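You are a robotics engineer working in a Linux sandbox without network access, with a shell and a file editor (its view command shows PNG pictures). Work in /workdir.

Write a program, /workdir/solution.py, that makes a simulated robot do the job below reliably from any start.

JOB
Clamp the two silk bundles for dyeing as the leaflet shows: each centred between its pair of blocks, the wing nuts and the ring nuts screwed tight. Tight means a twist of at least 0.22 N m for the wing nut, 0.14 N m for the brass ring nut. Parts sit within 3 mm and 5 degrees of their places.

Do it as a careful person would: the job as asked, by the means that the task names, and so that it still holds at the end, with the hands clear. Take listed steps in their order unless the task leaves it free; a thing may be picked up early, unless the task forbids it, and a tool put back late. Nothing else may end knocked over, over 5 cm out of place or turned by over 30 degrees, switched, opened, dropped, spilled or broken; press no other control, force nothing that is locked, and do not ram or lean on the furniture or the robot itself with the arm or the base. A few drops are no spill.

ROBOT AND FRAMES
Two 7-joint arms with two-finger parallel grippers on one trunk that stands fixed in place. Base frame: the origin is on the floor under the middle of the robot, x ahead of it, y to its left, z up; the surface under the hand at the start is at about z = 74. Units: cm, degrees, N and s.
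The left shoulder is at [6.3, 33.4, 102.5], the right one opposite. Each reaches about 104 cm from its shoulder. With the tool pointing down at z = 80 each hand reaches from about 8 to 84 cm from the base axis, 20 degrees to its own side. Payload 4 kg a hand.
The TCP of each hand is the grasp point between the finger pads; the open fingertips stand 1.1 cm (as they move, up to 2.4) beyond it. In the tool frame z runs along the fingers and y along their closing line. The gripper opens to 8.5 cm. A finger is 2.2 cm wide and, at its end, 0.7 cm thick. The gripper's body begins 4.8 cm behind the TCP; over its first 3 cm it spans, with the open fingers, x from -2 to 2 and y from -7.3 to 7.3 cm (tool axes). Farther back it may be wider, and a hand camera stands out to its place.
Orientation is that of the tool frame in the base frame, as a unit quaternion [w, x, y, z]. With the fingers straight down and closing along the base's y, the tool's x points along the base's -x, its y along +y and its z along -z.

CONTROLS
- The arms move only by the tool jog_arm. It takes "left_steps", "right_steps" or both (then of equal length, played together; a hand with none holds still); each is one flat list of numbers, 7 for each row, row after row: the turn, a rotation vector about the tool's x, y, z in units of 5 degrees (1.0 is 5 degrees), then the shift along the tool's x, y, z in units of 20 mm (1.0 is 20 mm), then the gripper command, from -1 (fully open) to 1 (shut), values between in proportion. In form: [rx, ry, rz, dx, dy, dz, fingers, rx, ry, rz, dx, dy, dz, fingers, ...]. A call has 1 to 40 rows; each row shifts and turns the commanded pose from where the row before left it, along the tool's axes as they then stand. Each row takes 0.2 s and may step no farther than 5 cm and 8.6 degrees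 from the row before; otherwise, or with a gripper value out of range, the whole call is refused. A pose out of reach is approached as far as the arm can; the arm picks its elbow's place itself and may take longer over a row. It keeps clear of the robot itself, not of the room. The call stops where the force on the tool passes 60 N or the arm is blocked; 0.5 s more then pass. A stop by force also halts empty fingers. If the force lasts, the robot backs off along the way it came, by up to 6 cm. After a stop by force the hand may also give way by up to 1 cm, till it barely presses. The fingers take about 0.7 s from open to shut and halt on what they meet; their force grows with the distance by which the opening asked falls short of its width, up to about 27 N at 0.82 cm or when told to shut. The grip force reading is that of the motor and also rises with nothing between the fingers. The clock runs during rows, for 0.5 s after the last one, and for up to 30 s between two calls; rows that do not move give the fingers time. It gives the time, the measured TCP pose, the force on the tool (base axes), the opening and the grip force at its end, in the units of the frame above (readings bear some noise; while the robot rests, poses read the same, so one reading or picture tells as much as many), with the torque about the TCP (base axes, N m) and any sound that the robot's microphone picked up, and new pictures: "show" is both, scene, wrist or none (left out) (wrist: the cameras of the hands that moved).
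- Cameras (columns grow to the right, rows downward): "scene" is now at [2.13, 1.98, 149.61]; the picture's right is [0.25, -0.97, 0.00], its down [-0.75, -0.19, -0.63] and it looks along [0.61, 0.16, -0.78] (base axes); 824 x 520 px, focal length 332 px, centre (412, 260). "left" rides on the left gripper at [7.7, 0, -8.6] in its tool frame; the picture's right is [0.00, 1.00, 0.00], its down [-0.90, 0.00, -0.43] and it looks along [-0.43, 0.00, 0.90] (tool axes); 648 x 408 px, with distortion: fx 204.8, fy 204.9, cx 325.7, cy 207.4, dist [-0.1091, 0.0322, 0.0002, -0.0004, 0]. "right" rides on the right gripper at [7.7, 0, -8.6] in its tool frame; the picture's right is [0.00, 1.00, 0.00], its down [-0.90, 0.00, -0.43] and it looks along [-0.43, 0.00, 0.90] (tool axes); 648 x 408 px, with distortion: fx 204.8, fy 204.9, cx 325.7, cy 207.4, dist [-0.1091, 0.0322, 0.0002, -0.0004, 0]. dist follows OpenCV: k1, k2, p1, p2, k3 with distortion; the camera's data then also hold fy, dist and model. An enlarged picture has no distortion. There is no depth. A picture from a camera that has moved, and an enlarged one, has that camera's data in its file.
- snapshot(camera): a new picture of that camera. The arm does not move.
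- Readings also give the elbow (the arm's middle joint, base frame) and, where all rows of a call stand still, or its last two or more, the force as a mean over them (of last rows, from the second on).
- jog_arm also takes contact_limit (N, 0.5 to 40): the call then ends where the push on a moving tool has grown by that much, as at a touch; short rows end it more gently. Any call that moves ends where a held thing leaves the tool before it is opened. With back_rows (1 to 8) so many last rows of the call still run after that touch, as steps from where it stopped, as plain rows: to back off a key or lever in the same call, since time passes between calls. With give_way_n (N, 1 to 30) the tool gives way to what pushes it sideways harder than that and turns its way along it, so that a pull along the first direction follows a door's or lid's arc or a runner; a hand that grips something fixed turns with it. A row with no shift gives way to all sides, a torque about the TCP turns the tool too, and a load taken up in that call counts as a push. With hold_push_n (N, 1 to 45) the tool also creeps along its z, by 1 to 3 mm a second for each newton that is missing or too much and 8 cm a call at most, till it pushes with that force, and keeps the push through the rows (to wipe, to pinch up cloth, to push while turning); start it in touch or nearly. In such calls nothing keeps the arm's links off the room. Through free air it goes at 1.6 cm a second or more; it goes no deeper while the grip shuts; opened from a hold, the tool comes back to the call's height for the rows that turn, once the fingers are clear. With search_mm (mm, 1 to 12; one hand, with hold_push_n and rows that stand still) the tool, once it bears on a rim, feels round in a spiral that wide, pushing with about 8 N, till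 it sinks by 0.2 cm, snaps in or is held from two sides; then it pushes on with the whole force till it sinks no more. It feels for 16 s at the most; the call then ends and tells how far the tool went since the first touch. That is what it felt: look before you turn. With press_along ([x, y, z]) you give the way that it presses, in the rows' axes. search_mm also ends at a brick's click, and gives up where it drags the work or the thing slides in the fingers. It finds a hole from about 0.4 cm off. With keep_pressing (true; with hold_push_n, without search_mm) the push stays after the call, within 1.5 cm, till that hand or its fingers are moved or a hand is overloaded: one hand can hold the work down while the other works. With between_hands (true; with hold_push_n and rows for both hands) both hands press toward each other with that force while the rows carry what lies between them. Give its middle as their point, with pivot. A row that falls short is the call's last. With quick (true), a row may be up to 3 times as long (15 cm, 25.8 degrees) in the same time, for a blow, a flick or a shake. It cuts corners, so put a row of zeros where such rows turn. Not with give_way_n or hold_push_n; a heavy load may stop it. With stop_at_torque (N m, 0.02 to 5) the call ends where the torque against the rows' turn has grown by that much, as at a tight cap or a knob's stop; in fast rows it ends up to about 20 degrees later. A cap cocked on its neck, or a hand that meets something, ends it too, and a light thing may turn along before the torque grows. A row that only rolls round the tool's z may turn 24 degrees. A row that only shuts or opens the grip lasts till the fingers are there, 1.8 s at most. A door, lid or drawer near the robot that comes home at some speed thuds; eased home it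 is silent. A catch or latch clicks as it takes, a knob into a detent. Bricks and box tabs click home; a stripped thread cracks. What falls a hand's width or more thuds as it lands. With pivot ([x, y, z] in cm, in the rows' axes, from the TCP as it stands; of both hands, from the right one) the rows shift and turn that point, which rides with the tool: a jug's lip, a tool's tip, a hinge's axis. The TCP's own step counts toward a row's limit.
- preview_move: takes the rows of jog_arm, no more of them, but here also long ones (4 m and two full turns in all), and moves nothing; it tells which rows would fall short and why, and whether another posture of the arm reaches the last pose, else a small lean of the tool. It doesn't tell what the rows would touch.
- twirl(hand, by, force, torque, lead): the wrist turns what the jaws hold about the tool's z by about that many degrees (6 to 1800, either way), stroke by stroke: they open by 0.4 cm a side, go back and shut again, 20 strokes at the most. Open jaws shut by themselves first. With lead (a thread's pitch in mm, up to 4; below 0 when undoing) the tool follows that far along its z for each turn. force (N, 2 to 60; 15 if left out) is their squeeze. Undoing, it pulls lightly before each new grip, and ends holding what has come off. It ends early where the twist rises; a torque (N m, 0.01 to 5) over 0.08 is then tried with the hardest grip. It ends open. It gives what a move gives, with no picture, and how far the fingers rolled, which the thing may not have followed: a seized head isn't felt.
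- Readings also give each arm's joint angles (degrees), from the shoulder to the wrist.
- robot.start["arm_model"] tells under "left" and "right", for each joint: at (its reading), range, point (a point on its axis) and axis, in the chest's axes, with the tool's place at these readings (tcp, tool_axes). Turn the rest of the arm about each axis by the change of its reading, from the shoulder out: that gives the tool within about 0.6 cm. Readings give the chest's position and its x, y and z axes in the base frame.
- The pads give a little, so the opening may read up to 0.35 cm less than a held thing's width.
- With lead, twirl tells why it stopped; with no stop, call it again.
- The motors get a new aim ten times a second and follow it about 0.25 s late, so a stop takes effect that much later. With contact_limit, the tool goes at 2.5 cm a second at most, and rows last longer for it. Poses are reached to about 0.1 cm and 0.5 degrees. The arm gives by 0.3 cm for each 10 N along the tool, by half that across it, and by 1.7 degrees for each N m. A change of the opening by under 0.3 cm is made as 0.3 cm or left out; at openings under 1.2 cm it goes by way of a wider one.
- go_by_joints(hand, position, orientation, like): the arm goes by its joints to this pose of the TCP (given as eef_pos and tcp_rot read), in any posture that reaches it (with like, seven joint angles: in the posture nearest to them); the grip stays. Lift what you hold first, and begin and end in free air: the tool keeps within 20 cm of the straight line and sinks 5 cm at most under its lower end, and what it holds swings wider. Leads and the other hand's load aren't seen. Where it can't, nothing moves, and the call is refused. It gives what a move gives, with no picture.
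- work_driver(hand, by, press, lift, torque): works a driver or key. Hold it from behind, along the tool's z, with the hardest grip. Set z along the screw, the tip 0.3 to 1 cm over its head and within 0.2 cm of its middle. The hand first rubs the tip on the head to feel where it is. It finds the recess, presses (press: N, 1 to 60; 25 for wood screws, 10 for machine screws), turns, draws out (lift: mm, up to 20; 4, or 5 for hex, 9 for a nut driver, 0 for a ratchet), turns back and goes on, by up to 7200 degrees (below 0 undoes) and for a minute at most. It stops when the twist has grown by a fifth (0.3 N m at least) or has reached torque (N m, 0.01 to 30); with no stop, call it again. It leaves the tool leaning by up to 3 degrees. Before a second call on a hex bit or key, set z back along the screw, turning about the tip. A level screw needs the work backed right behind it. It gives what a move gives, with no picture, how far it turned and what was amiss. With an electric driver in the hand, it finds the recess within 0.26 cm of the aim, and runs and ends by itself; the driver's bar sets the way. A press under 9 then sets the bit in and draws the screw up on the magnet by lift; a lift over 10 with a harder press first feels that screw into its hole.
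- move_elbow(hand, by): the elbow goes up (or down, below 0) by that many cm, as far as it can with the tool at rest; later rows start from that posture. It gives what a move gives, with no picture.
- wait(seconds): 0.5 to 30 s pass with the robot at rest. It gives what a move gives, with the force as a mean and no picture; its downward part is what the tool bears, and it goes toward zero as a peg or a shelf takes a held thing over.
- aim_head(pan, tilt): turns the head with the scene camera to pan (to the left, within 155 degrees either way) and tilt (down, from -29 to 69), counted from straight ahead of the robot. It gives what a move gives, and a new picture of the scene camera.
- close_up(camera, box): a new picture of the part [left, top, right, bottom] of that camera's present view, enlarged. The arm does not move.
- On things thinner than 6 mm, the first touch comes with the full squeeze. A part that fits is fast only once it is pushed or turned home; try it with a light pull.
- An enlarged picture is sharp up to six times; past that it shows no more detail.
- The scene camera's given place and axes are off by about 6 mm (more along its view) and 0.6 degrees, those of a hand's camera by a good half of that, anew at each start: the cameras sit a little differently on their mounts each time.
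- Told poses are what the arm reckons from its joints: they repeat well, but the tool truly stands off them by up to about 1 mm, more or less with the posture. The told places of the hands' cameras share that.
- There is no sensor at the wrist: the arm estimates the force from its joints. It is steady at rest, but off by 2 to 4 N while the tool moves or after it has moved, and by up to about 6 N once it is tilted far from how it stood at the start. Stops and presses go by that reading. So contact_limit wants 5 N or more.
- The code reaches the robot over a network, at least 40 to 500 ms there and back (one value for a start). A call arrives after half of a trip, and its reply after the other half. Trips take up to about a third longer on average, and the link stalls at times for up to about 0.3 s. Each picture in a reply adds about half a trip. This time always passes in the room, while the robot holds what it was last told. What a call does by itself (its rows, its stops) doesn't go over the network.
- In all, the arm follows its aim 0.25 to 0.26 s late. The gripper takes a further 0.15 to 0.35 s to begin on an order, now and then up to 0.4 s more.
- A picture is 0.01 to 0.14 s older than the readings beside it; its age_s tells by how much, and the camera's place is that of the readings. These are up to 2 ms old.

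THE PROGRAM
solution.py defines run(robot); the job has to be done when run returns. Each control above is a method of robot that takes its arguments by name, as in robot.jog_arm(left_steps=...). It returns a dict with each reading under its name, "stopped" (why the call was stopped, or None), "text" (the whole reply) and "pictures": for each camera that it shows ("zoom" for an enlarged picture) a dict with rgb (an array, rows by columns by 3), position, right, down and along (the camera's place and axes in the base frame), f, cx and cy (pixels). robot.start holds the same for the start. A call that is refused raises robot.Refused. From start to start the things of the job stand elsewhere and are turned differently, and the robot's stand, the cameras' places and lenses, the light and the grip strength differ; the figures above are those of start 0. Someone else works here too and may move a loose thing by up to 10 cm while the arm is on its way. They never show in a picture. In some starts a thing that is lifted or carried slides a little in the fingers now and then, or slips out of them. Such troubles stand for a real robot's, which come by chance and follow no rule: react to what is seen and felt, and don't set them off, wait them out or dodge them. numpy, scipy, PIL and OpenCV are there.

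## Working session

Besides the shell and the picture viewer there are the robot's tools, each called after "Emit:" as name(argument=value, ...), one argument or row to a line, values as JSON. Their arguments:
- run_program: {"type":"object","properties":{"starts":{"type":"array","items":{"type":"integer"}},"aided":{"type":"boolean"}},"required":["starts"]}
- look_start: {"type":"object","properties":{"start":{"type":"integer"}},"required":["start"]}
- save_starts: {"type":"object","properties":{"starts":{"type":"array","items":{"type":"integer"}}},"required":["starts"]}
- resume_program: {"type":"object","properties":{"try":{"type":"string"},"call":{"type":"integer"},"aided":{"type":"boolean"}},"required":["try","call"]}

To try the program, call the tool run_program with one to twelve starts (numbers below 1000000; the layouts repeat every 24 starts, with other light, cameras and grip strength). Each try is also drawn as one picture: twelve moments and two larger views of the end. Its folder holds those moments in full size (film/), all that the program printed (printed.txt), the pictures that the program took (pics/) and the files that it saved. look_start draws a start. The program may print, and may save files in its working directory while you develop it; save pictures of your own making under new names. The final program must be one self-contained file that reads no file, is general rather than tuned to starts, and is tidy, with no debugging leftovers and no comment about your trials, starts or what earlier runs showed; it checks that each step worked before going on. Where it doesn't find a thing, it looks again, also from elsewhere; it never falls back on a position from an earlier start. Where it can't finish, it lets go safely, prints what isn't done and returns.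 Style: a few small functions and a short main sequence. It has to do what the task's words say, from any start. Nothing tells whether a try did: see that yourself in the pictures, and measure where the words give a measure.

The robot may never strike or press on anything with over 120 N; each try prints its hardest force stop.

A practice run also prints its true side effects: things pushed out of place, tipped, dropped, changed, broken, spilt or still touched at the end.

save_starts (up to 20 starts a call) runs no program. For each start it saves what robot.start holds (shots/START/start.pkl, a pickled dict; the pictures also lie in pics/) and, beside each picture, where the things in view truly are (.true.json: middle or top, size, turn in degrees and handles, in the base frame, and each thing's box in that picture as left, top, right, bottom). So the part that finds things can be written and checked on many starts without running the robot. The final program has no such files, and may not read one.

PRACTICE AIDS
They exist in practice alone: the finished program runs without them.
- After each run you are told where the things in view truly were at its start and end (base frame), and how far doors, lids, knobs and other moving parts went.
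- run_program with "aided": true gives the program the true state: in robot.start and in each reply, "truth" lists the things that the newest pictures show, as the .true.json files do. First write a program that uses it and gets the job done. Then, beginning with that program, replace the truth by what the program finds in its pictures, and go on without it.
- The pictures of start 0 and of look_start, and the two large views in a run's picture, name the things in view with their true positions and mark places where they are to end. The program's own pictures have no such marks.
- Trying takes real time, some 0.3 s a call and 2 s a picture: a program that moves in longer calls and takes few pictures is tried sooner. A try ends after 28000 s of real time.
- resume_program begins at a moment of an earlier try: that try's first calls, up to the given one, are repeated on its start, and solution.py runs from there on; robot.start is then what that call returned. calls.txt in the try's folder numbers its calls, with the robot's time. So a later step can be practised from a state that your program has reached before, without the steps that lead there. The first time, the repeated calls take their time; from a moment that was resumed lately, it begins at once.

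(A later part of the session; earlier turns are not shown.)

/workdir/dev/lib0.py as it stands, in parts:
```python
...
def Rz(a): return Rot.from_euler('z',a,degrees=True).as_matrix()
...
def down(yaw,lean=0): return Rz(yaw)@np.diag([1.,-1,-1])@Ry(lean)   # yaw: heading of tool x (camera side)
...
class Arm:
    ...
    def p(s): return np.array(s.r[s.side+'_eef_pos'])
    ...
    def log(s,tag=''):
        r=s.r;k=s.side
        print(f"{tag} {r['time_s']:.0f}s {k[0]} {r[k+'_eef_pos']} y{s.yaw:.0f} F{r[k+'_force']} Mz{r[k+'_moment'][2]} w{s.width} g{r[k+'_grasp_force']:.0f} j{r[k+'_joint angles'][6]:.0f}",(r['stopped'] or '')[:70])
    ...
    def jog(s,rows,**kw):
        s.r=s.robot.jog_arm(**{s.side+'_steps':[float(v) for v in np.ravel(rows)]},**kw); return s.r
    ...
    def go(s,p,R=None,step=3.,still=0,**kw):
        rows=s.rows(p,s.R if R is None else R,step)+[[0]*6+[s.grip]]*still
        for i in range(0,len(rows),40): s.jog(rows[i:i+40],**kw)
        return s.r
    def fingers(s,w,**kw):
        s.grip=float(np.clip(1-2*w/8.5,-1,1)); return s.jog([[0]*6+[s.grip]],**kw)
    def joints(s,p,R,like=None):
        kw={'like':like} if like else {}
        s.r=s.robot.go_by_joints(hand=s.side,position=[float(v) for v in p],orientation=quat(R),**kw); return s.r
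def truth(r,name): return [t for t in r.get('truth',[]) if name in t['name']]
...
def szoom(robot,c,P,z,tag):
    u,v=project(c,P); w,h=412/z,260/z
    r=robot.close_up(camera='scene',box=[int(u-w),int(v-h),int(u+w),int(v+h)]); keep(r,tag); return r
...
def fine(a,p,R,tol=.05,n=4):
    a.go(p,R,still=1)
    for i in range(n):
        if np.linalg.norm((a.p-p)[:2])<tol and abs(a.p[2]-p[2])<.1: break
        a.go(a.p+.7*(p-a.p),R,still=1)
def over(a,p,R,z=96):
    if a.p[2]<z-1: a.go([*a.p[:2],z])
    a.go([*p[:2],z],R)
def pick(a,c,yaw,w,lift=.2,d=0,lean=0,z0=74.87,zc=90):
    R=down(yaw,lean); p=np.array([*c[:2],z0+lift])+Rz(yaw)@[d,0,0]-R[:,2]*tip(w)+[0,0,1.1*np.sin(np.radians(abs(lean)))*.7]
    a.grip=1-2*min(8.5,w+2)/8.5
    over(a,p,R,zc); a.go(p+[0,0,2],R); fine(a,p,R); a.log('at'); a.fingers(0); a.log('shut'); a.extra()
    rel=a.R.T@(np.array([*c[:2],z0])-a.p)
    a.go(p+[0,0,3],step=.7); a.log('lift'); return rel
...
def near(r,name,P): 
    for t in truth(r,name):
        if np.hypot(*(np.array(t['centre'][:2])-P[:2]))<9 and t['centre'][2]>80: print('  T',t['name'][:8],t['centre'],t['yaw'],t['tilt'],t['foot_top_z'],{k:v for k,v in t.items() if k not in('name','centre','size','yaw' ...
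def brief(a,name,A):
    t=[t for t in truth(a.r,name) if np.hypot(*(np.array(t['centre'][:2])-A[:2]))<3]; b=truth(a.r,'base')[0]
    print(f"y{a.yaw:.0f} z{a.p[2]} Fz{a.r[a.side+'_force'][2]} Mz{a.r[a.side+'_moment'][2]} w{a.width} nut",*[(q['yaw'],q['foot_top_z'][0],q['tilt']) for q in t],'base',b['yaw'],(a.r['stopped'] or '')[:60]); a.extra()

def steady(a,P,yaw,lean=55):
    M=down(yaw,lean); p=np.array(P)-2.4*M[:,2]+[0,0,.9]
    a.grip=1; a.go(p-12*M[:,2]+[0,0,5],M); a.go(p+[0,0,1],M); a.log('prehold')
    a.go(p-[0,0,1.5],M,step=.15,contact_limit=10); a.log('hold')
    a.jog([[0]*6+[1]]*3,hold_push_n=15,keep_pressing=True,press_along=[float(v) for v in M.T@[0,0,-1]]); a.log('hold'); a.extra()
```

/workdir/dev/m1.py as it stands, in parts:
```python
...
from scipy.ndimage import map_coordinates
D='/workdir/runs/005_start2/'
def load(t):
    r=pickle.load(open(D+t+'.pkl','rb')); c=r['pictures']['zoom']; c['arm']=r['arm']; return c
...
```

View /tmp/m.png

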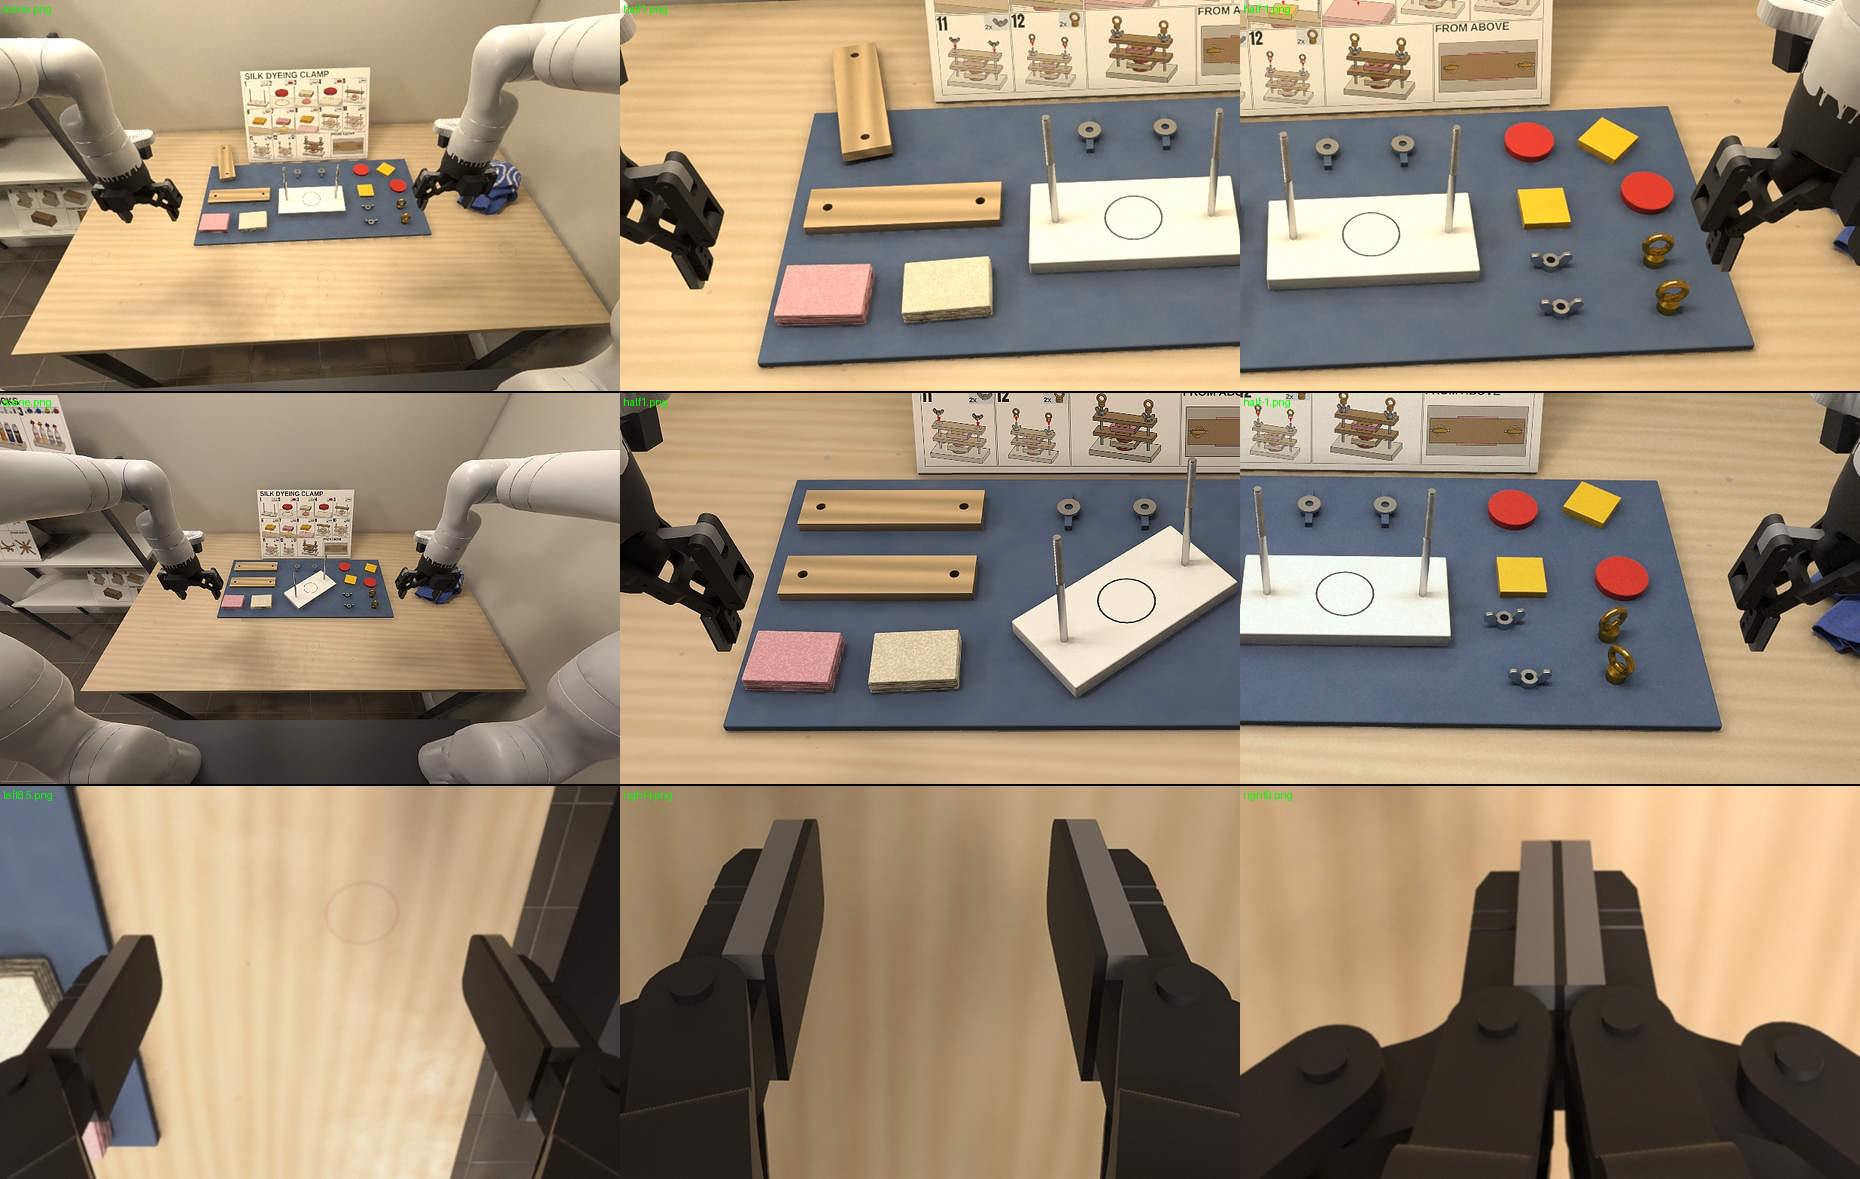

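```bash
cd /workdir && cat > dev/e9.py <<'E'
def stroke(R,first,name,A):
    g=1-2*5/8.5
    if not first: R.jog([[0]*6+[g]]+[[0,0,-4.5,0,0,0,g]]*8+[[0]*6+[1]])
    R.jog([[0,0,3,0,0,.0625/24,1]]*12,stop_at_torque=.45); brief(R,name,A)
def run(robot):
    L,R=Arm(robot,'left'),Arm(robot,'right')
    sc=robot.snapshot(camera='scene')['pictures']['scene']
    R.go(R.p-[0,0,2.8],step=.5); R.fingers(3.6); R.go([*R.p[:2],96])
    held=False
    for k,(y,n) in enumerate(((-11.1,11),(4.1,24))):
        t=[t for t in truth(R.r,'wing') if t['centre'][2]<80][-1]
        rel=pick(R,t['centre'],t['yaw'],1.6,.3,zc=97)
        A=np.array([59.5,y,90.5]); M=down(115); q=A+[0,0,.3]-M@rel
        over(R,q,M,97); fine(R,q,M)
        R.go(q-[0,0,4],M,step=.15,contact_limit=12); R.jog([[0]*6+[1]]*3,hold_push_n=6); R.log('touch'); t0=time.time()
        for i in range(n):
            stroke(R,i==0,'wing',A)
            if not held and abs(truth(R.r,'base')[0]['yaw']+90)>=3:
                held=True; b=truth(R.r,'base')[0]; steady(L,np.array([*b['centre'][:2],76.67])+Rz(b['yaw']+90)@[-4,0,0],-35)
            if R.r['stopped'] and i>9: break
            if R.r['stopped']: R.go(R.p,down(115-179.5))
        print('real',time.time()-t0); near(R.r,'bar',A)
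        if k:
            for i in range(8): R.jog([[0,0,.3,0,0,0,1]]*2+[[0]*6+[1]]*2); brief(R,'wing',A)
        R.fingers(5); R.go([*R.p[:2],99])
    t=[t for t in truth(R.r,'wing') if t['centre'][1]<-5][0]; A=np.array(t['centre']); M=down(t['yaw']%180-(180 if t['yaw']%180>150 else 0))
    over(R,A,M,99); fine(R,np.array([*A[:2],t['foot_top_z'][0]+2.75]),M); R.fingers(0)
    for i in range(10): R.jog([[0,0,.4,0,0,0,1]]*2+[[0]*6+[1]]*2); brief(R,'wing',A)
    R.fingers(5); R.go([*R.p[:2],99]); szoom(robot,sc,[59.5,-3.5,84],6,'end')
E
cat dev/lib0.py dev/e9.py > solution.py
```

```text
(no output)
```

Emit:
resume_program(
  try="runs/006_start2",
  call=159,
  aided=true,
)

```text
start 2: the program ran to its end; ended at 585 s after 105 calls; force stops 0; side effects: clamp base is still touched; picture: runs/013_start2/film.png
truly, at the start (base frame, cm): clamp base middle [59.5, -3.5, 82.7], turned -90.0 degrees; red round block middle [72.5, -21.0, 75.4], turned 90.0 degrees; red round block middle [63.0, -31.0, 75.4], turned 90.0 degrees; cream silk bundle middle [52.5, 14.0, 75.8], turned 93.0 degrees; clamp bar middle [72.5, 19.0, 75.5], turned 90.0 degrees; yellow square block middle [72.5, -31.0, 75.4], turned 90.0 degrees; yellow square block middle [63.0, -21.0, 75.4], turned 90.0 degrees; pink silk bundle middle [52.5, 25.2, 75.8], turned 88.0 degrees; clamp bar middle [63.0, 19.0, 75.5], turned 90.0 degrees; steel washer middle [72.5, 0.5, 75.8], turned 90.0 degrees; steel washer middle [72.5, -7.5, 75.8], turned 90.0 degrees; wing nut middle [55.2, -19.7, 75.8], turned 42.0 degrees; brass ring nut middle [56.0, -30.5, 77.0], turned 90.0 degrees; wing nut middle [50.5, -20.5, 75.8], turned 90.0 degrees; brass ring nut middle [50.5, -30.5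, 77.0], turned 90.0 degrees; blue work board middle [62.0, -3.5, 74.8], turned -90.0 degrees
truly, at the end (base frame, cm): clamp base middle [54.8, -2.3, 82.7], turned -133.0 degrees; red round block middle [54.8, -2.3, 80.0], turned 58.0 degrees; red round block middle [54.7, -2.4, 77.2], turned 56.0 degrees; cream silk bundle middle [54.8, -2.4, 78.6], turned 46.0 degrees; clamp bar middle [54.8, -2.3, 86.0], turned 47.0 degrees; yellow square block middle [54.9, -2.2, 84.9], turned 47.0 degrees; pink silk bundle middle [54.8, -2.3, 83.5], turned 47.0 degrees; clamp bar middle [54.8, -2.3, 81.0], turned 47.0 degrees; steel washer middle [59.9, 3.3, 86.7], turned 23.0 degrees; steel washer middle [49.7, -7.8, 86.8], turned -113.0 degrees; wing nut middle [59.9, 3.2, 87.8], turned 86.0 degrees; brass ring nut middle [56.0, -30.5, 77.0], turned 90.0 degrees; wing nut middle [49.7, -7.8, 87.9], turned -41.0 degrees; brass ring nut middle [50.5, -30.5, 77.0], turned 90.0 degrees; blue work board middle [62.0, -3.5, 74.8], turned -90.0 degrees; clamp leaflet middle [89.0, -3.5, 87.3], turned -90.0 degrees
, 6.2] Mz0.1 w1.55 g27 j88 
y-65 z90.17 Fz7.6 Mz0.26 w1.48 nut (-43.0, 87.5, 0) base -91.0 
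y-65 z89.63 Fz2.1 Mz0.16 w1.48 nut (137.0, 87.4, 0) base -91.0 
y-65 z89.51 Fz1.4 Mz0.09 w1.48 nut (-42.0, 87.4, 0) base -91.0 
y-65 z89.43 Fz1.7 Mz0.0 w1.48 nut (138.0, 87.3, 0) base -91.0 
y-65 z89.3 Fz2.9 Mz-0.06 w1.48 nut (-42.0, 87.2, 0) base -91.0 
y-65 z89.16 Fz0.0 Mz0.04 w1.48 nut (138.0, 87.2, 0) base -91.0 
y-65 z89.11 Fz3.0 Mz0.08 w1.48 nut (-42.0, 87.1, 0) base -91.0 
y-65 z88.95 Fz2.9 Mz0.1 w2.35 nut (154.0, 87.1, 0) base -91.0 
y-65 z88.86 Fz3.0 Mz0.03 w2.35 nut (-26.0, 87.0, 0) base -91.0 
y-65 z88.77 Fz3.2 Mz0.05 w2.35 nut (154.0, 86.9, 0) base -91.0 
y-65 z88.72 Fz3.7 Mz0.0 w2.35 nut (-26.0, 86.9, 0) base -91.0 
y-65 z88.65 Fz6.5 Mz-0.01 w2.35 nut (154.0, 86.8, 0) base -91.0 
y53 z88.72 Fz2.6 Mz-0.02 w2.2 nut (90.0, 86.8, 0) base -127.0 stopped in row 5 (right hand): the torque grew by the amount
prehold 542s l [50.21, 1.57, 79.96] y-35 F[0.0, 1.6, -0.7] Mz0.06 w0.0 g21 j30 
hold 545s l [50.15, 1.64, 78.95] y-35 F[-0.1, 1.8, 0.1] Mz0.06 w0.0 g21 j30 stopped in row 13 (left hand): the force on the tool changed by as muc
hold 547s l [50.12, 1.65, 78.92] y-35 F[-3.9, 5.5, 15.5] Mz0.12 w0.0 g17 j29 
real 226.2358274459839
  T clamp ba [55.0, -1.9, 85.9] 53.0 0 [85.3, 86.6] 
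  T clamp ba [55.1, -1.9, 81.0] 53.0 0 [80.4, 81.6] 
y51 z88.7 Fz1.7 Mz0.53 w2.25 nut (90.0, 86.8, 0) base -127.0 
y49 z88.7 Fz1.4 Mz1.34 w2.33 nut (90.0, 86.8, 0) base -127.0 
y46 z88.8 Fz1.3 Mz1.29 w2.33 nut (87.0, 86.9, 1) base -130.0 
y43 z88.76 Fz4.3 Mz1.54 w2.45 nut (86.0, 86.8, 1) base -131.0 
y40 z88.77 Fz4.0 Mz1.66 w2.65 nut (86.0, 86.8, 1) base -131.0 
y38 z88.75 Fz3.8 Mz1.8 w2.8 nut (85.0, 86.8, 1) base -132.0 
y33 z88.76 Fz1.6 Mz0.71 w2.8 nut (85.0, 86.8, 1) base -132.0 
y30 z88.77 Fz2.7 Mz0.68 w2.88 nut (85.0, 86.8, 1) base -132.0 
y135 z89.65 Fz4.3 Mz-0.04 w1.6 nut (-41.0, 86.9, 0) base -133.0 
y132 z89.64 Fz5.4 Mz-0.02 w1.6 nut (-41.0, 86.9, 0) base -133.0 
y127 z89.64 Fz4.3 Mz-0.02 w1.55 nut (-41.0, 86.9, 0) base -133.0 
y123 z89.63 Fz1.4 Mz0.02 w1.52 nut (-41.0, 86.9, 0) base -133.0 
y119 z89.62 Fz1.8 Mz0.01 w1.52 nut (-41.0, 86.9, 0) base -133.0 
y115 z89.63 Fz3.7 Mz0.11 w1.48 nut (-41.0, 86.9, 0) base -133.0 
y112 z89.63 Fz2.5 Mz0.58 w1.52 nut (-41.0, 86.9, 0) base -133.0 
y109 z89.63 Fz3.6 Mz0.93 w1.65 nut (-42.0, 86.9, 0) base -133.0 
y105 z89.62 Fz4.0 Mz1.04 w1.88 nut (-42.0, 86.9, 0) base -133.0 
y101 z89.61 Fz3.5 Mz1.12 w2.08 nut (-42.0, 86.9, 0) base -133.0
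```

```bash
cd /workdir; D=$(ls -d runs/*|tail -1); echo $D; head -c -1900 $D/printed.txt
```

```text
runs/013_start2
at 302s r [50.48, -20.51, 77.58] y90 F[0.0, -1.0, 3.3] Mz0.14 w3.6 g0 j60 
shut 303s r [50.49, -20.5, 77.6] y90 F[0.1, -1.6, 2.9] Mz0.08 w1.6 g27 j60 
lift 304s r [50.52, -20.47, 80.55] y90 F[-0.7, -0.2, 1.0] Mz0.06 w1.6 g27 j61 
touch 317s r [59.51, -11.1, 90.19] y115 F[-0.7, 3.4, 5.5] Mz0.28 w1.6 g27 j81 
y-65 z90.05 Fz5.6 Mz0.13 w1.6 nut (-64.0, 87.5, 0) base -90.0 
y-65 z89.67 Fz0.6 Mz0.04 w1.6 nut (117.0, 87.4, 0) base -90.0 
y-65 z89.56 Fz1.6 Mz0.1 w1.6 nut (-62.0, 87.4, 0) base -90.0 
y-65 z89.43 Fz0.9 Mz0.08 w1.6 nut (120.0, 87.4, 0) base -90.0 
y-66 z89.32 Fz0.9 Mz0.08 w1.48 nut (-44.0, 87.3, 0) base -90.0 
y-65 z89.23 Fz3.5 Mz0.04 w1.48 nut (137.0, 87.3, 0) base -90.0 
y-66 z89.08 Fz2.7 Mz0.04 w1.48 nut (-43.0, 87.2, 0) base -90.0 
y-66 z89.03 Fz1.0 Mz0.02 w1.48 nut (137.0, 87.2, 0) base -90.0 
y-66 z88.87 Fz-1.4 Mz-0.01 w1.73 nut (-43.0, 87.0, 0) base -90.0 
y-65 z88.84 Fz3.8 Mz0.04 w2.2 nut (152.0, 86.9, 0) base -90.0 
y-65 z88.62 Fz2.8 Mz0.03 w1.48 nut (-41.0, 86.9, 0) base -91.0 
real 122.48299384117126
  T clamp ba [59.5, -3.5, 86.2] 90.0 6 [84.6, 87.8] 
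  T clamp ba [59.6, -3.4, 81.1] 89.0 1 [80.4, 81.7] 
at 415s r [55.37, -19.61, 77.65] y45 F[4.7, -3.5, 4.4] Mz-0.13 w3.55 g0 j56 
shut 416s r [55.39, -19.63, 77.66] y45 F[1.5, -2.9, 3.6] Mz-0.07 w1.6 g26 j56 
lift 418s r [55.35, -19.56, 80.56] y45 F[0.0, -2.7, 1.7] Mz0.01 w1.6 g26 j55 
touch 430s r [59.52, 4.03, 90.3] y115 F[-1.1, -3.6, 6.2] Mz0.1 w1.55 g27 j88 
y-65 z90.17 Fz7.6 Mz0.26 w1.48 nut (-43.0, 87.5, 0) base -91.0 
y-65 z89.63 Fz2.1 Mz0.16 w1.48 nut (137.0, 87.4, 0) base -91.0 
y-65 z89.51 Fz1.4 Mz0.09 w1.48 nut (-42.0, 87.4, 0) base -91.0 
y-65 z89.43 Fz1.7 Mz0.0 w1.48 nut (138.0, 87.3, 0) base -91.0 
y-65 z89.3 Fz2.9 Mz-0.06 w1.48 nut (-42.0, 87.2, 0) base -91.0 
y-65 z89.16 Fz0.0 Mz0.04 w1.48 nut (138.0, 87.2, 0) base -91.0 
y-65 z89.11 Fz3.0 Mz0.08 w1.48 nut (-42.0, 87.1, 0) base -91.0 
y-65 z88.95 Fz2.9 Mz0.1 w2.35 nut (154.0, 87.1, 0) base -91.0 
y-65 z88.86 Fz3.0 Mz0.03 w2.35 nut (-26.0, 87.0, 0) base -91.0
```

```bash
cd /workdir/dev && cat > /tmp/a.py <<'E'
import sys; sys.path.insert(0,'/workdir/dev')
from lib0 import *
import glob
M=[]
for f in glob.glob('/workdir/shots/*/start.pkl'):
    st=pickle.load(open(f,'rb'))
    for s in ('left','right'):
        c=st['pictures'][s]; R=Rot.from_quat(st[s+'_tcp_rot'],scalar_first=True).as_matrix()
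        M.append(np.r_[R.T@(c['position']-st[s+'_eef_pos']),R.T@c['along'],c['f'],c['cx'],c['cy'],c['dist'][:2]])
M=np.array(M); np.set_printoptions(precision=4); print(M.mean(0),M.std(0),sep='\n')
E
python3 /tmp/a.py
cat > p1_geometry.py <<'E'
"""Builds the silk dyeing clamp of the leaflet with two arms.

The head camera finds the parts; the hand cameras, calibrated on their own fingers, measure each
part before it is gripped, while it is held and after it is laid down. Lengths are in cm, angles in
degrees and poses are 4 x 4 matrices. A part's frame is at the middle of its underside, x lengthwise.
"""
import itertools
from dataclasses import dataclass
from functools import cached_property

import cv2
import numpy as np
from numpy.linalg import inv, norm
from scipy.ndimage import map_coordinates, maximum_filter
from scipy.spatial import cKDTree
from scipy.spatial.transform import Rotation


# ---------------------------------------------------------------- geometry

def shift(x=0.0, y=0.0, z=0.0):
    pose = np.eye(4)
    pose[:3, 3] = x, y, z
    return pose


def turn(x=0.0, y=0.0, z=0.0):
    pose = np.eye(4)
    pose[:3, :3] = Rotation.from_rotvec([x, y, z], degrees=True).as_matrix()
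    return pose


def apply(pose, points):
    return np.asarray(points, float) @ pose[:3, :3].T + pose[:3, 3]


def unit(vectors):
    return vectors / (norm(vectors, axis=-1, keepdims=True) + 1e-12)


def wrap(angle, period=360):
    return (angle + period / 2) % period - period / 2


def bearing(vector):
    return np.degrees(np.arctan2(vector[1], vector[0]))


def heading(pose):
    return bearing(pose[:3, 0])


def tilt(pose):
    return np.degrees(np.arccos(np.clip(pose[2, 2], -1, 1)))


def rotation_of(pose):
    return Rotation.from_matrix(pose[:3, :3]).as_rotvec(degrees=True)


def pointing_down(position, yaw, lean=0.0):
    """Tool pose with the camera's side toward yaw; lean swings the fingertips to that side."""
    return shift(*position) @ turn(z=yaw) @ turn(x=180) @ turn(y=lean)


# ---------------------------------------------------------------- shapes of the parts

class Shape:
    """A surface made of lofts, each a stack of closed rings of points, and its edges."""

    def __init__(self, *lofts, marks=()):
        edges, triangles = [], []
        for rings in lofts:
            after = np.roll(rings, -1, axis=1)
            normals = unit(np.cross(after[1:] - rings[:-1], rings[1:] - after[:-1]))
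            padded = np.concatenate([normals[:1], normals, normals[-1:]])
            edges.append(np.stack([rings, after, padded[:-1], padded[1:]], 2).reshape(-1, 4, 3))
            edges.append(np.stack([rings[:-1], rings[1:], normals, np.roll(normals, 1, 1)], 2).reshape(-1, 4, 3))
            for corner in after[:-1], rings[1:]:
                triangles.append(np.stack([rings[:-1], corner, after[1:]], 2).reshape(-1, 3, 3))
        for ring in marks:
            edges.append(np.stack([ring, np.roll(ring, -1, 0), 0 * ring + [0, 0, 1], 0 * ring], 1))
        edges = np.concatenate(edges)
        self.edges = edges[norm(edges[:, 1] - edges[:, 0], axis=1) > 1e-6]
        self.sharp = (self.edges[:, 2] * self.edges[:, 3]).sum(1) < 0.8
        self.triangles = np.concatenate(triangles)
        points = sample_edges(self.edges, 0.2)[0]
        self.points = points[np.unique(np.round(points / 0.4), axis=0, return_index=True)[1]]
        self.corners = self.edges[:, 0]
        self.height = self.corners[:, 2].max()

    def outline(self, eye, spacing):
        """Points and directions along the creases and silhouettes that face an eye."""
        facing = ((eye - self.edges[:, :1]) * self.edges[:, 2:]).sum(2) > 0
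        return sample_edges(self.edges[(facing[:, 0] != facing[:, 1]) | (self.sharp & facing.any(1))], spacing)


def sample_edges(edges, spacing):
    spans = edges[:, 1] - edges[:, 0]
    ends = np.cumsum(norm(spans, axis=1))
    along = np.arange(spacing / 2, ends[-1], spacing)
    index = np.searchsorted(ends, along)
    directions = unit(spans[index])
    return edges[index, 1] - directions * (ends[index] - along)[:, None], directions


def hidden(eye, points, triangles):
    """Which points lie behind one of the triangles as seen from the eye."""
    rays, (a, b, c) = points - eye, (triangles - eye).transpose(1, 0, 2)
    volume = (a * np.cross(b, c)).sum(1)
    weights = [rays @ (np.cross(p, q) * np.sign(volume)[:, None]).T for p, q in ((a, b), (b, c), (c, a))]
    beyond = sum(weights) * (1 - 0.15 / norm(rays, axis=1))[:, None] > np.abs(volume) + 1e-6
    return (beyond & (weights[0] > 0) & (weights[1] > 0) & (weights[2] > 0)).any(1)


def lathe(*profile, sides=24):
    angles = np.arange(sides) * 2 * np.pi / sides
    return np.array([np.c_[r * np.cos(angles), r * np.sin(angles), np.full(sides, z)] for r, z in profile])


def prism(polygon, low, high):
    polygon = np.array(polygon, float)
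    middle = 0 * polygon + polygon.mean(0)
    layers = (middle, low), (polygon, low), (polygon, high), (middle, high)
    return np.array([np.c_[ring, np.full(len(ring), z)] for ring, z in layers])


def slab(length, width, height):
    return prism(np.array([(-1, -1), (1, -1), (1, 1), (-1, 1)]) * [length / 2, width / 2], 0, height)


def circle(radius, z, x=0.0):
    return lathe((radius, z))[0] + [x, 0, 0]


def disc(radius, height, sides=24):
    return lathe((0, 0), (radius, 0), (radius, height), (0, height), sides=sides)


def fingertip(opening):
    """How far the fingertips stand beyond the TCP."""
    return np.sqrt(5.715 ** 2 - (opening / 2 - 0.6) ** 2) - 3.315


def finger_pads(opening):
    arc = [(0.7 + 0.4 * np.sin(a), 0.4 - 0.4 * np.cos(a)) for a in np.linspace(0, np.pi / 2, 5)]
    outline = arc + [(1.1, 3.75), (-1.1, 3.75)] + [(-x, y) for x, y in arc[::-1]]
    pad = apply(shift(z=fingertip(opening)) @ turn(x=-90), prism(outline, opening / 2, opening / 2 + 0.75))
    return Shape(pad, apply(turn(z=180), pad))


@dataclass(eq=False)
class Kind:
    name: str
    shape: Shape
    width: float            # between the fingers
    tips: float             # height of the fingertips over the underside
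    period: int             # turn after which it looks the same; 0 for round things
    offsets: tuple = (0.0,)  # lengthwise places where it may be gripped


@dataclass(eq=False)
class Part:
    kind: Kind
    pose: np.ndarray


ROD_X, ROD_TOP, PLATE, PITCH = 7.6, 15.6, 1.8, 0.125
ROD = lathe((0.39, PLATE), (0.39, ROD_TOP - 0.1), (0.3, ROD_TOP), (0, ROD_TOP))
WING = apply(turn(x=90), prism([(0.7, 0.15), (1.1, 0.15), (2.0, 1.3), (1.9, 1.8), (1.73, 1.9), (1.27, 1.9),
                                (1.07, 1.73), (0.7, 1.05)], -0.19, 0.19))
EYE = apply(shift(z=2.55) @ turn(x=90),
            lathe(*[(1.33 + 0.33 * np.cos(a), 0.33 * np.sin(a)) for a in np.linspace(0.3, 0.3 + 2 * np.pi, 13)]))

BASE = Kind("clamp base", Shape(slab(20, 10, PLATE), ROD + [ROD_X, 0, 0], ROD - [ROD_X, 0, 0],
                                marks=[circle(2.68, PLATE), circle(2.88, PLATE)]), 0.8, 6.0, 180)
RED = Kind("red block", Shape(disc(2.6, 1.0, 48)), 5.2, 0.25, 0)
YELLOW = Kind("yellow block", Shape(slab(4.6, 4.6, 1.0)), 4.6, 0.25, 90)
CREAM = Kind("cream bundle", Shape(slab(7.8, 5.5, 1.8)), 5.5, 0.75, 180, (0.0, 2.5))
PINK = Kind("pink bundle", CREAM.shape, 5.5, 0.5, 180, (0.0, 1.5))
BAR = Kind("clamp bar", Shape(slab(19, 5, 1.2), marks=[circle(0.5, 1.2, x) for x in (-ROD_X, ROD_X)]),
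           5.0, 0.25, 180, (0.0, 1.5, 2.5))
WASHER = Kind("washer", Shape(disc(1.2, 0.3), marks=[circle(0.43, 0.3)]), 2.4, 0.0, 0)
WING_NUT = Kind("wing nut", Shape(disc(0.8, 1.0), WING, apply(turn(z=180), WING), marks=[circle(0.43, 1.0)]),
                1.6, 0.3, 180)
RING_NUT = Kind("ring nut", Shape(lathe((0, 0), (0.95, 0), (0.95, 1.0), (0.55, 1.3), (0, 1.3)), EYE), 0.68, 1.7, 180)
E
cat > p2_vision.py <<'E'


# ---------------------------------------------------------------- fitting shapes to pictures

def camera_pose(picture):
    pose = shift(*picture["position"])
    pose[:3, :3] = Rotation.from_matrix(np.c_[picture["right"], picture["down"], picture["along"]]).as_matrix()
    return pose


def gradients(rgb):
    smooth = cv2.GaussianBlur(np.sqrt(rgb.astype(np.float32) + 10) * 22, (0, 0), 1.0)
    return cv2.Sobel(smooth, -1, 1, 0) / 8, cv2.Sobel(smooth, -1, 0, 1) / 8


def edge_directions(gx, gy):
    """Per pixel, the edge normal at twice its angle; its length is near 1 on any clear edge."""
    xx, yy, xy = (gx * gx).mean(2), (gy * gy).mean(2), (gx * gy).mean(2)
    return np.dstack([xx - yy, 2 * xy]) / (cv2.dilate(xx + yy, np.ones((5, 5))) + 9)[..., None]


def doubled(normals):
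    return np.stack([normals[:, 0] ** 2 - normals[:, 1] ** 2, 2 * normals[:, 0] * normals[:, 1]], 1)


def lookup(image, pixels):
    return cv2.remap(image, pixels.astype(np.float32), None, cv2.INTER_LINEAR)


class View:
    """A picture without distortion and the pose of its camera."""

    def __init__(self, picture, correction=np.eye(4)):
        self.rgb, self.f, self.centre = picture["rgb"], picture["f"], np.array([picture["cx"], picture["cy"]]) - 0.5
        self.size = np.array(self.rgb.shape[1::-1])
        self.pose = camera_pose(picture) @ correction

    @cached_property
    def gradients(self):
        return gradients(self.rgb)

    @cached_property
    def directions(self):
        return edge_directions(*self.gradients)

    def project(self, points):
        local = apply(inv(self.pose), points)
        return self.f * local[..., :2] / np.maximum(local[..., 2:], 0.1) + self.centre

    def on_plane(self, pixels, z):
        flat = (np.asarray(pixels) - self.centre) / self.f
        rays = flat @ self.pose[:3, :2].T + self.pose[:3, 2]
        return self.pose[:3, 3] + rays * (z - self.pose[2, 3]) / rays[..., 2:]

    def shows(self, points):
        pixels = self.project(points)
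        return ((pixels > 4) & (pixels < self.size - 5)).all(-1)

    def normals(self, pose, points, directions):
        along = unit(self.project(apply(pose, points + 0.01 * directions)) - self.project(apply(pose, points)))
        return along[:, ::-1] * [1, -1]

    def edges_of(self, shape, pose, cover=()):
        """The shape's edge points in plain sight, in its own frame; cover lists triangles in front of it."""
        eye = apply(inv(pose), self.pose[:3, 3])
        points, directions = shape.outline(eye, 0.02)
        pixels = self.project(apply(pose, points))
        lengths = norm(self.project(apply(pose, points + 0.02 * directions)) - pixels, axis=1)
        lengths = np.cumsum(lengths * self.shows(apply(pose, points)))
        chosen = np.flatnonzero(np.diff(lengths // max(2.0, lengths[-1] / 400)))
        triangles = np.concatenate([shape.triangles] + [apply(inv(pose), t) for t in cover])
        chosen = chosen[~hidden(eye, points[chosen], triangles)]
        return points[chosen], directions[chosen]

    def edge_offsets(self, pixels, normals, reach):
        """How far along each normal the best edge of that direction lies; NaN where there is none."""
        steps = np.arange(-reach - 1, reach + 1.1, 0.5)
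        gx, gy = (lookup(g, pixels[:, None] + steps[:, None] * normals[:, None]) for g in self.gradients)
        nx, ny = normals.T[:, :, None, None]
        across, along = (np.sqrt((g ** 2).mean(2)) for g in (gx * nx + gy * ny, gx * ny - gy * nx))
        before, here, after = across[:, :-4], across[:, 2:-2], across[:, 4:]
        peaks = (here >= across[:, 1:-3]) & (here >= across[:, 3:-1]) & (here > 1.3) & (here > 2 * along[:, 2:-2])
        merit = peaks * np.sqrt(here) / (1 + (1.5 * steps[2:-2] / reach) ** 2)
        places = steps[2:-2] + np.clip((after - before) / np.maximum(4 * here - 2 * before - 2 * after, 1e-6), -.5, .5)
        return np.where(merit.any(1), places[np.arange(len(pixels)), merit.argmax(1)], np.nan)


class Fit:
    """The pose near a guess at which a shape's edges match those in the views.

    spread tells how far the guess may be off, in three shifts and three turns along the axes of
    frame. support is the share of the expected edge points that were found.
    """

    def __init__(self, views, shape, guess, spread, frame=None, cover=()):
        self.views, self.shape, self.cover, self.spread = views, shape, cover, np.array(spread, float)
        self.frame = shift(*guess[:3, 3]) if frame is None else frame
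        self.local = inv(self.frame) @ guess
        self.pose, self.support = guess, 0.0
        if sum(len(points) for _, points, _ in self.edges(np.zeros(6))) >= 25:
            starts = [np.zeros(6)] + [self.search(np.random.default_rng(seed)) for seed in range(3)]
            self.support, best = max((self.refine(start) for start in starts), key=lambda result: result[0])
            self.pose = self.poses(best)[0]

    def poses(self, moves):
        moves = np.atleast_2d(moves) * self.spread
        poses = np.tile(np.eye(4), (len(moves), 1, 1))
        poses[:, :3, :3], poses[:, :3, 3] = Rotation.from_rotvec(moves[:, 3:], degrees=True).as_matrix(), moves[:, :3]
        return self.frame @ poses @ self.local

    def edges(self, move):
        found = [(view, *view.edges_of(self.shape, self.poses(move)[0], self.cover)) for view in self.views]
        return [entry for entry in found if len(entry[1])]

    def pixels(self, view, points, moves):
        poses = self.poses(moves)
        return view.project(points @ poses[:, :3, :3].transpose(0, 2, 1) + poses[:, None, :3, 3])

    def search(self, random):
        """Narrows a cloud of trial poses on ever sharper edge maps."""
        moves = random.uniform(-1, 1, (1000, 6)) * (self.spread > 0)
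        best = np.zeros(6)
        for stage in range(6):
            if stage % 2 == 0:
                edges = self.edges(best)
            scores = np.zeros(len(moves))
            for view, points, directions in edges:
                every = len(points) // 120 + 1
                pixels = self.pixels(view, points[::every], moves)
                blur = np.clip(np.median(norm(pixels.std(0), axis=1)) / 6, 1, 10)
                wanted = doubled(view.normals(self.poses(best)[0], points[::every], directions[::every]))
                scores += blur * (lookup(cv2.GaussianBlur(view.directions, (0, 0), blur), pixels) * wanted).sum((1, 2))
            elite = moves[np.argsort(-scores)[:25]]
            best = elite[0]
            a, b, c = elite[random.integers(0, 25, (3, 400))]
            moves = np.r_[elite, np.clip(a + 0.4 * (b - c), -1.2, 1.2)]
        return best

    def refine(self, move):
        """Pulls the edge points onto the nearest edges by robust least squares."""
        for reach in 5, 4, 3, 2, 2:
            if reach in (5, 3):
                edges = self.edges(move)
            if not edges:
                return 0.0, move
            slopes, offsets = [], []
            for view, points, directions in edges:
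                normals = view.normals(self.poses(move)[0], points, directions)
                pixels = self.pixels(view, points, move + np.r_[np.zeros((1, 6)), 1e-3 * np.eye(6)])
                slopes.append(((pixels[1:] - pixels[0]) * normals).sum(2).T / 1e-3)
                offsets.append(view.edge_offsets(pixels[0], normals, reach))
            slopes, offsets = np.concatenate(slopes), np.nan_to_num(np.concatenate(offsets), nan=1e6)
            step = np.zeros(6)
            for _ in range(4):
                weights = 1 / (1 + ((offsets - slopes @ step) * 2 / reach) ** 2) ** 2
                step = np.linalg.solve(slopes.T * weights @ slopes + 8 * np.eye(6),
                                       slopes.T * weights @ offsets - 8 * move)
            move = move + step
        return np.exp(-((offsets - slopes @ step) / 1.5) ** 2).mean(), move
E
cat > t1.py <<'E'
exec(open('/workdir/dev/p1_geometry.py').read()+open('/workdir/dev/p2_vision.py').read())
import pickle,time,glob
np.set_printoptions(precision=3, suppress=True, linewidth=200)
MOUNT=shift(7.68,0,-8.58)@turn(y=-25.5)@turn(z=90)
def pic(f):
    r=pickle.load(open('/workdir/runs/'+f+'.pkl','rb')); return list(r['pictures'].values())[0]
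def draw(v,items,scale=1,crop=False):
    im=cv2.resize(v.rgb[...,::-1],None,fx=scale,fy=scale,interpolation=cv2.INTER_CUBIC).copy(); allp=[]
    for shape,pose,*cover in items:
        P,D=v.edges_of(shape,pose,*cover)
        if not len(P): continue
        px=v.project(apply(pose,P)); o=v.edge_offsets(px,v.normals(pose,P,D),3); allp.append(px)
        for p,e in zip(px,o): cv2.circle(im,tuple(int(round(q)) for q in ((p+.5)*scale-.5)*16),14,(0,255,0) if abs(e)<1 else (0,255,255) if abs(e)<3.5 else (0,0,255),-1,cv2.LINE_AA,4)
    if crop and allp:
        p=np.concatenate(allp)*scale; a=np.maximum(p.min(0)-25,0).astype(int); b=(p.max(0)+25).astype(int); im=im[a[1]:b[1],a[0]:b[0]]
    return im
def sheet(ims,f='/tmp/m.png',W=1600):
    x=y=h=0; M=np.zeros((6000,W,3),np.uint8); w=0
    for im in ims:
        im=im[:,:W]
        if x+im.shape[1]>W: x=0;y+=h;h=0
        M[y:y+im.shape[0],x:x+im.shape[1]]=im; x+=im.shape[1]; h=max(h,im.shape[0]); w=max(w,x)
    cv2.imwrite(f,M[:y+h,:w])
def calib(p,w=8.5,shape=None):
    v=View(p); tool=v.pose@inv(MOUNT); F=Fit([v],shape or finger_pads(w),tool,[.8,.8,.9,.5,.5,.5],v.pose)
    return inv(v.pose)@tool@inv(F.pose)@v.pose,F,v
if __name__=='__main__':
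    ims=[]
    for f,w in [('005_start2/fing8.5',8.5),('005_start2/fing5.7',5.72),('005_start2/fing2.4',2.4)]+[(f'012_start{s}/{h}{w}',w) for s in (5,7) for h in('left','right') for w in (8.5,4)]:
        t=time.time(); K,F,v=calib(pic(f),w); print(f,K[:3,3],rotation_of(K),round(F.support,2),'tcp',apply(MOUNT@K@inv(MOUNT),[0,0,2]),round(time.time()-t,1))
        ims.append(draw(v,[(F.shape,F.pose)],2,True))
    sheet([ims[3],ims[4]])
E
python3 t1.py
```

```text
[  7.6806  -0.0003  -8.583   -0.4302  -0.0002   0.9027 204.8    325.7    207.4     -0.1091   0.0322]
[0.0663 0.0585 0.019  0.001  0.0012 0.0005 0.     0.     0.     0.     0.    ]
005_start2/fing8.5 [0.294 0.104 0.677] [-0.062  0.018  0.29 ] 0.58 tcp [-0.397  0.286  2.558] 0.2
005_start2/fing5.7 [0.299 0.111 0.648] [-0.016 -0.013  0.278] 0.58 tcp [-0.382  0.285  2.535] 0.1
005_start2/fing2.4 [0.292 0.146 0.737] [0.003 0.004 0.234] 0.57 tcp [-0.449  0.283  2.603] 0.1
012_start5/left8.5 [ 0.292 -0.205  0.271] [ 0.002  0.035 -0.207] 0.52 tcp [0.069 0.309 2.333] 0.2
012_start5/left4 [ 0.25  -0.198  0.175] [ 0.182  0.213 -0.256] 0.59 tcp [0.138 0.308 2.268] 0.2
012_start5/right8.5 [ 0.306  0.03  -0.703] [-0.004 -0.03   0.145] 0.55 tcp [0.275 0.293 1.352] 0.2
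012_start5/right4 [ 0.3    0.059 -0.601] [-0.058 -0.012  0.176] 0.54 tcp [0.195 0.29  1.425] 0.2
012_start7/left8.5 [-0.049 -0.221  0.596] [-0.06   0.05   0.012] 0.52 tcp [-0.068 -0.038  2.625] 0.2
012_start7/left4 [-0.079 -0.239  0.549] [-0.115  0.199  0.005] 0.58 tcp [-0.042 -0.035  2.583] 0.2
012_start7/right8.5 [-0.243  0.327 -0.58 ] [-0.118 -0.192  0.097] 0.59 tcp [-0.067 -0.29   1.32 ] 0.1
012_start7/right4 [-0.227  0.324 -0.556] [-0.237 -0.275  0.112] 0.57 tcp [-0.096 -0.293  1.327] 0.2
```

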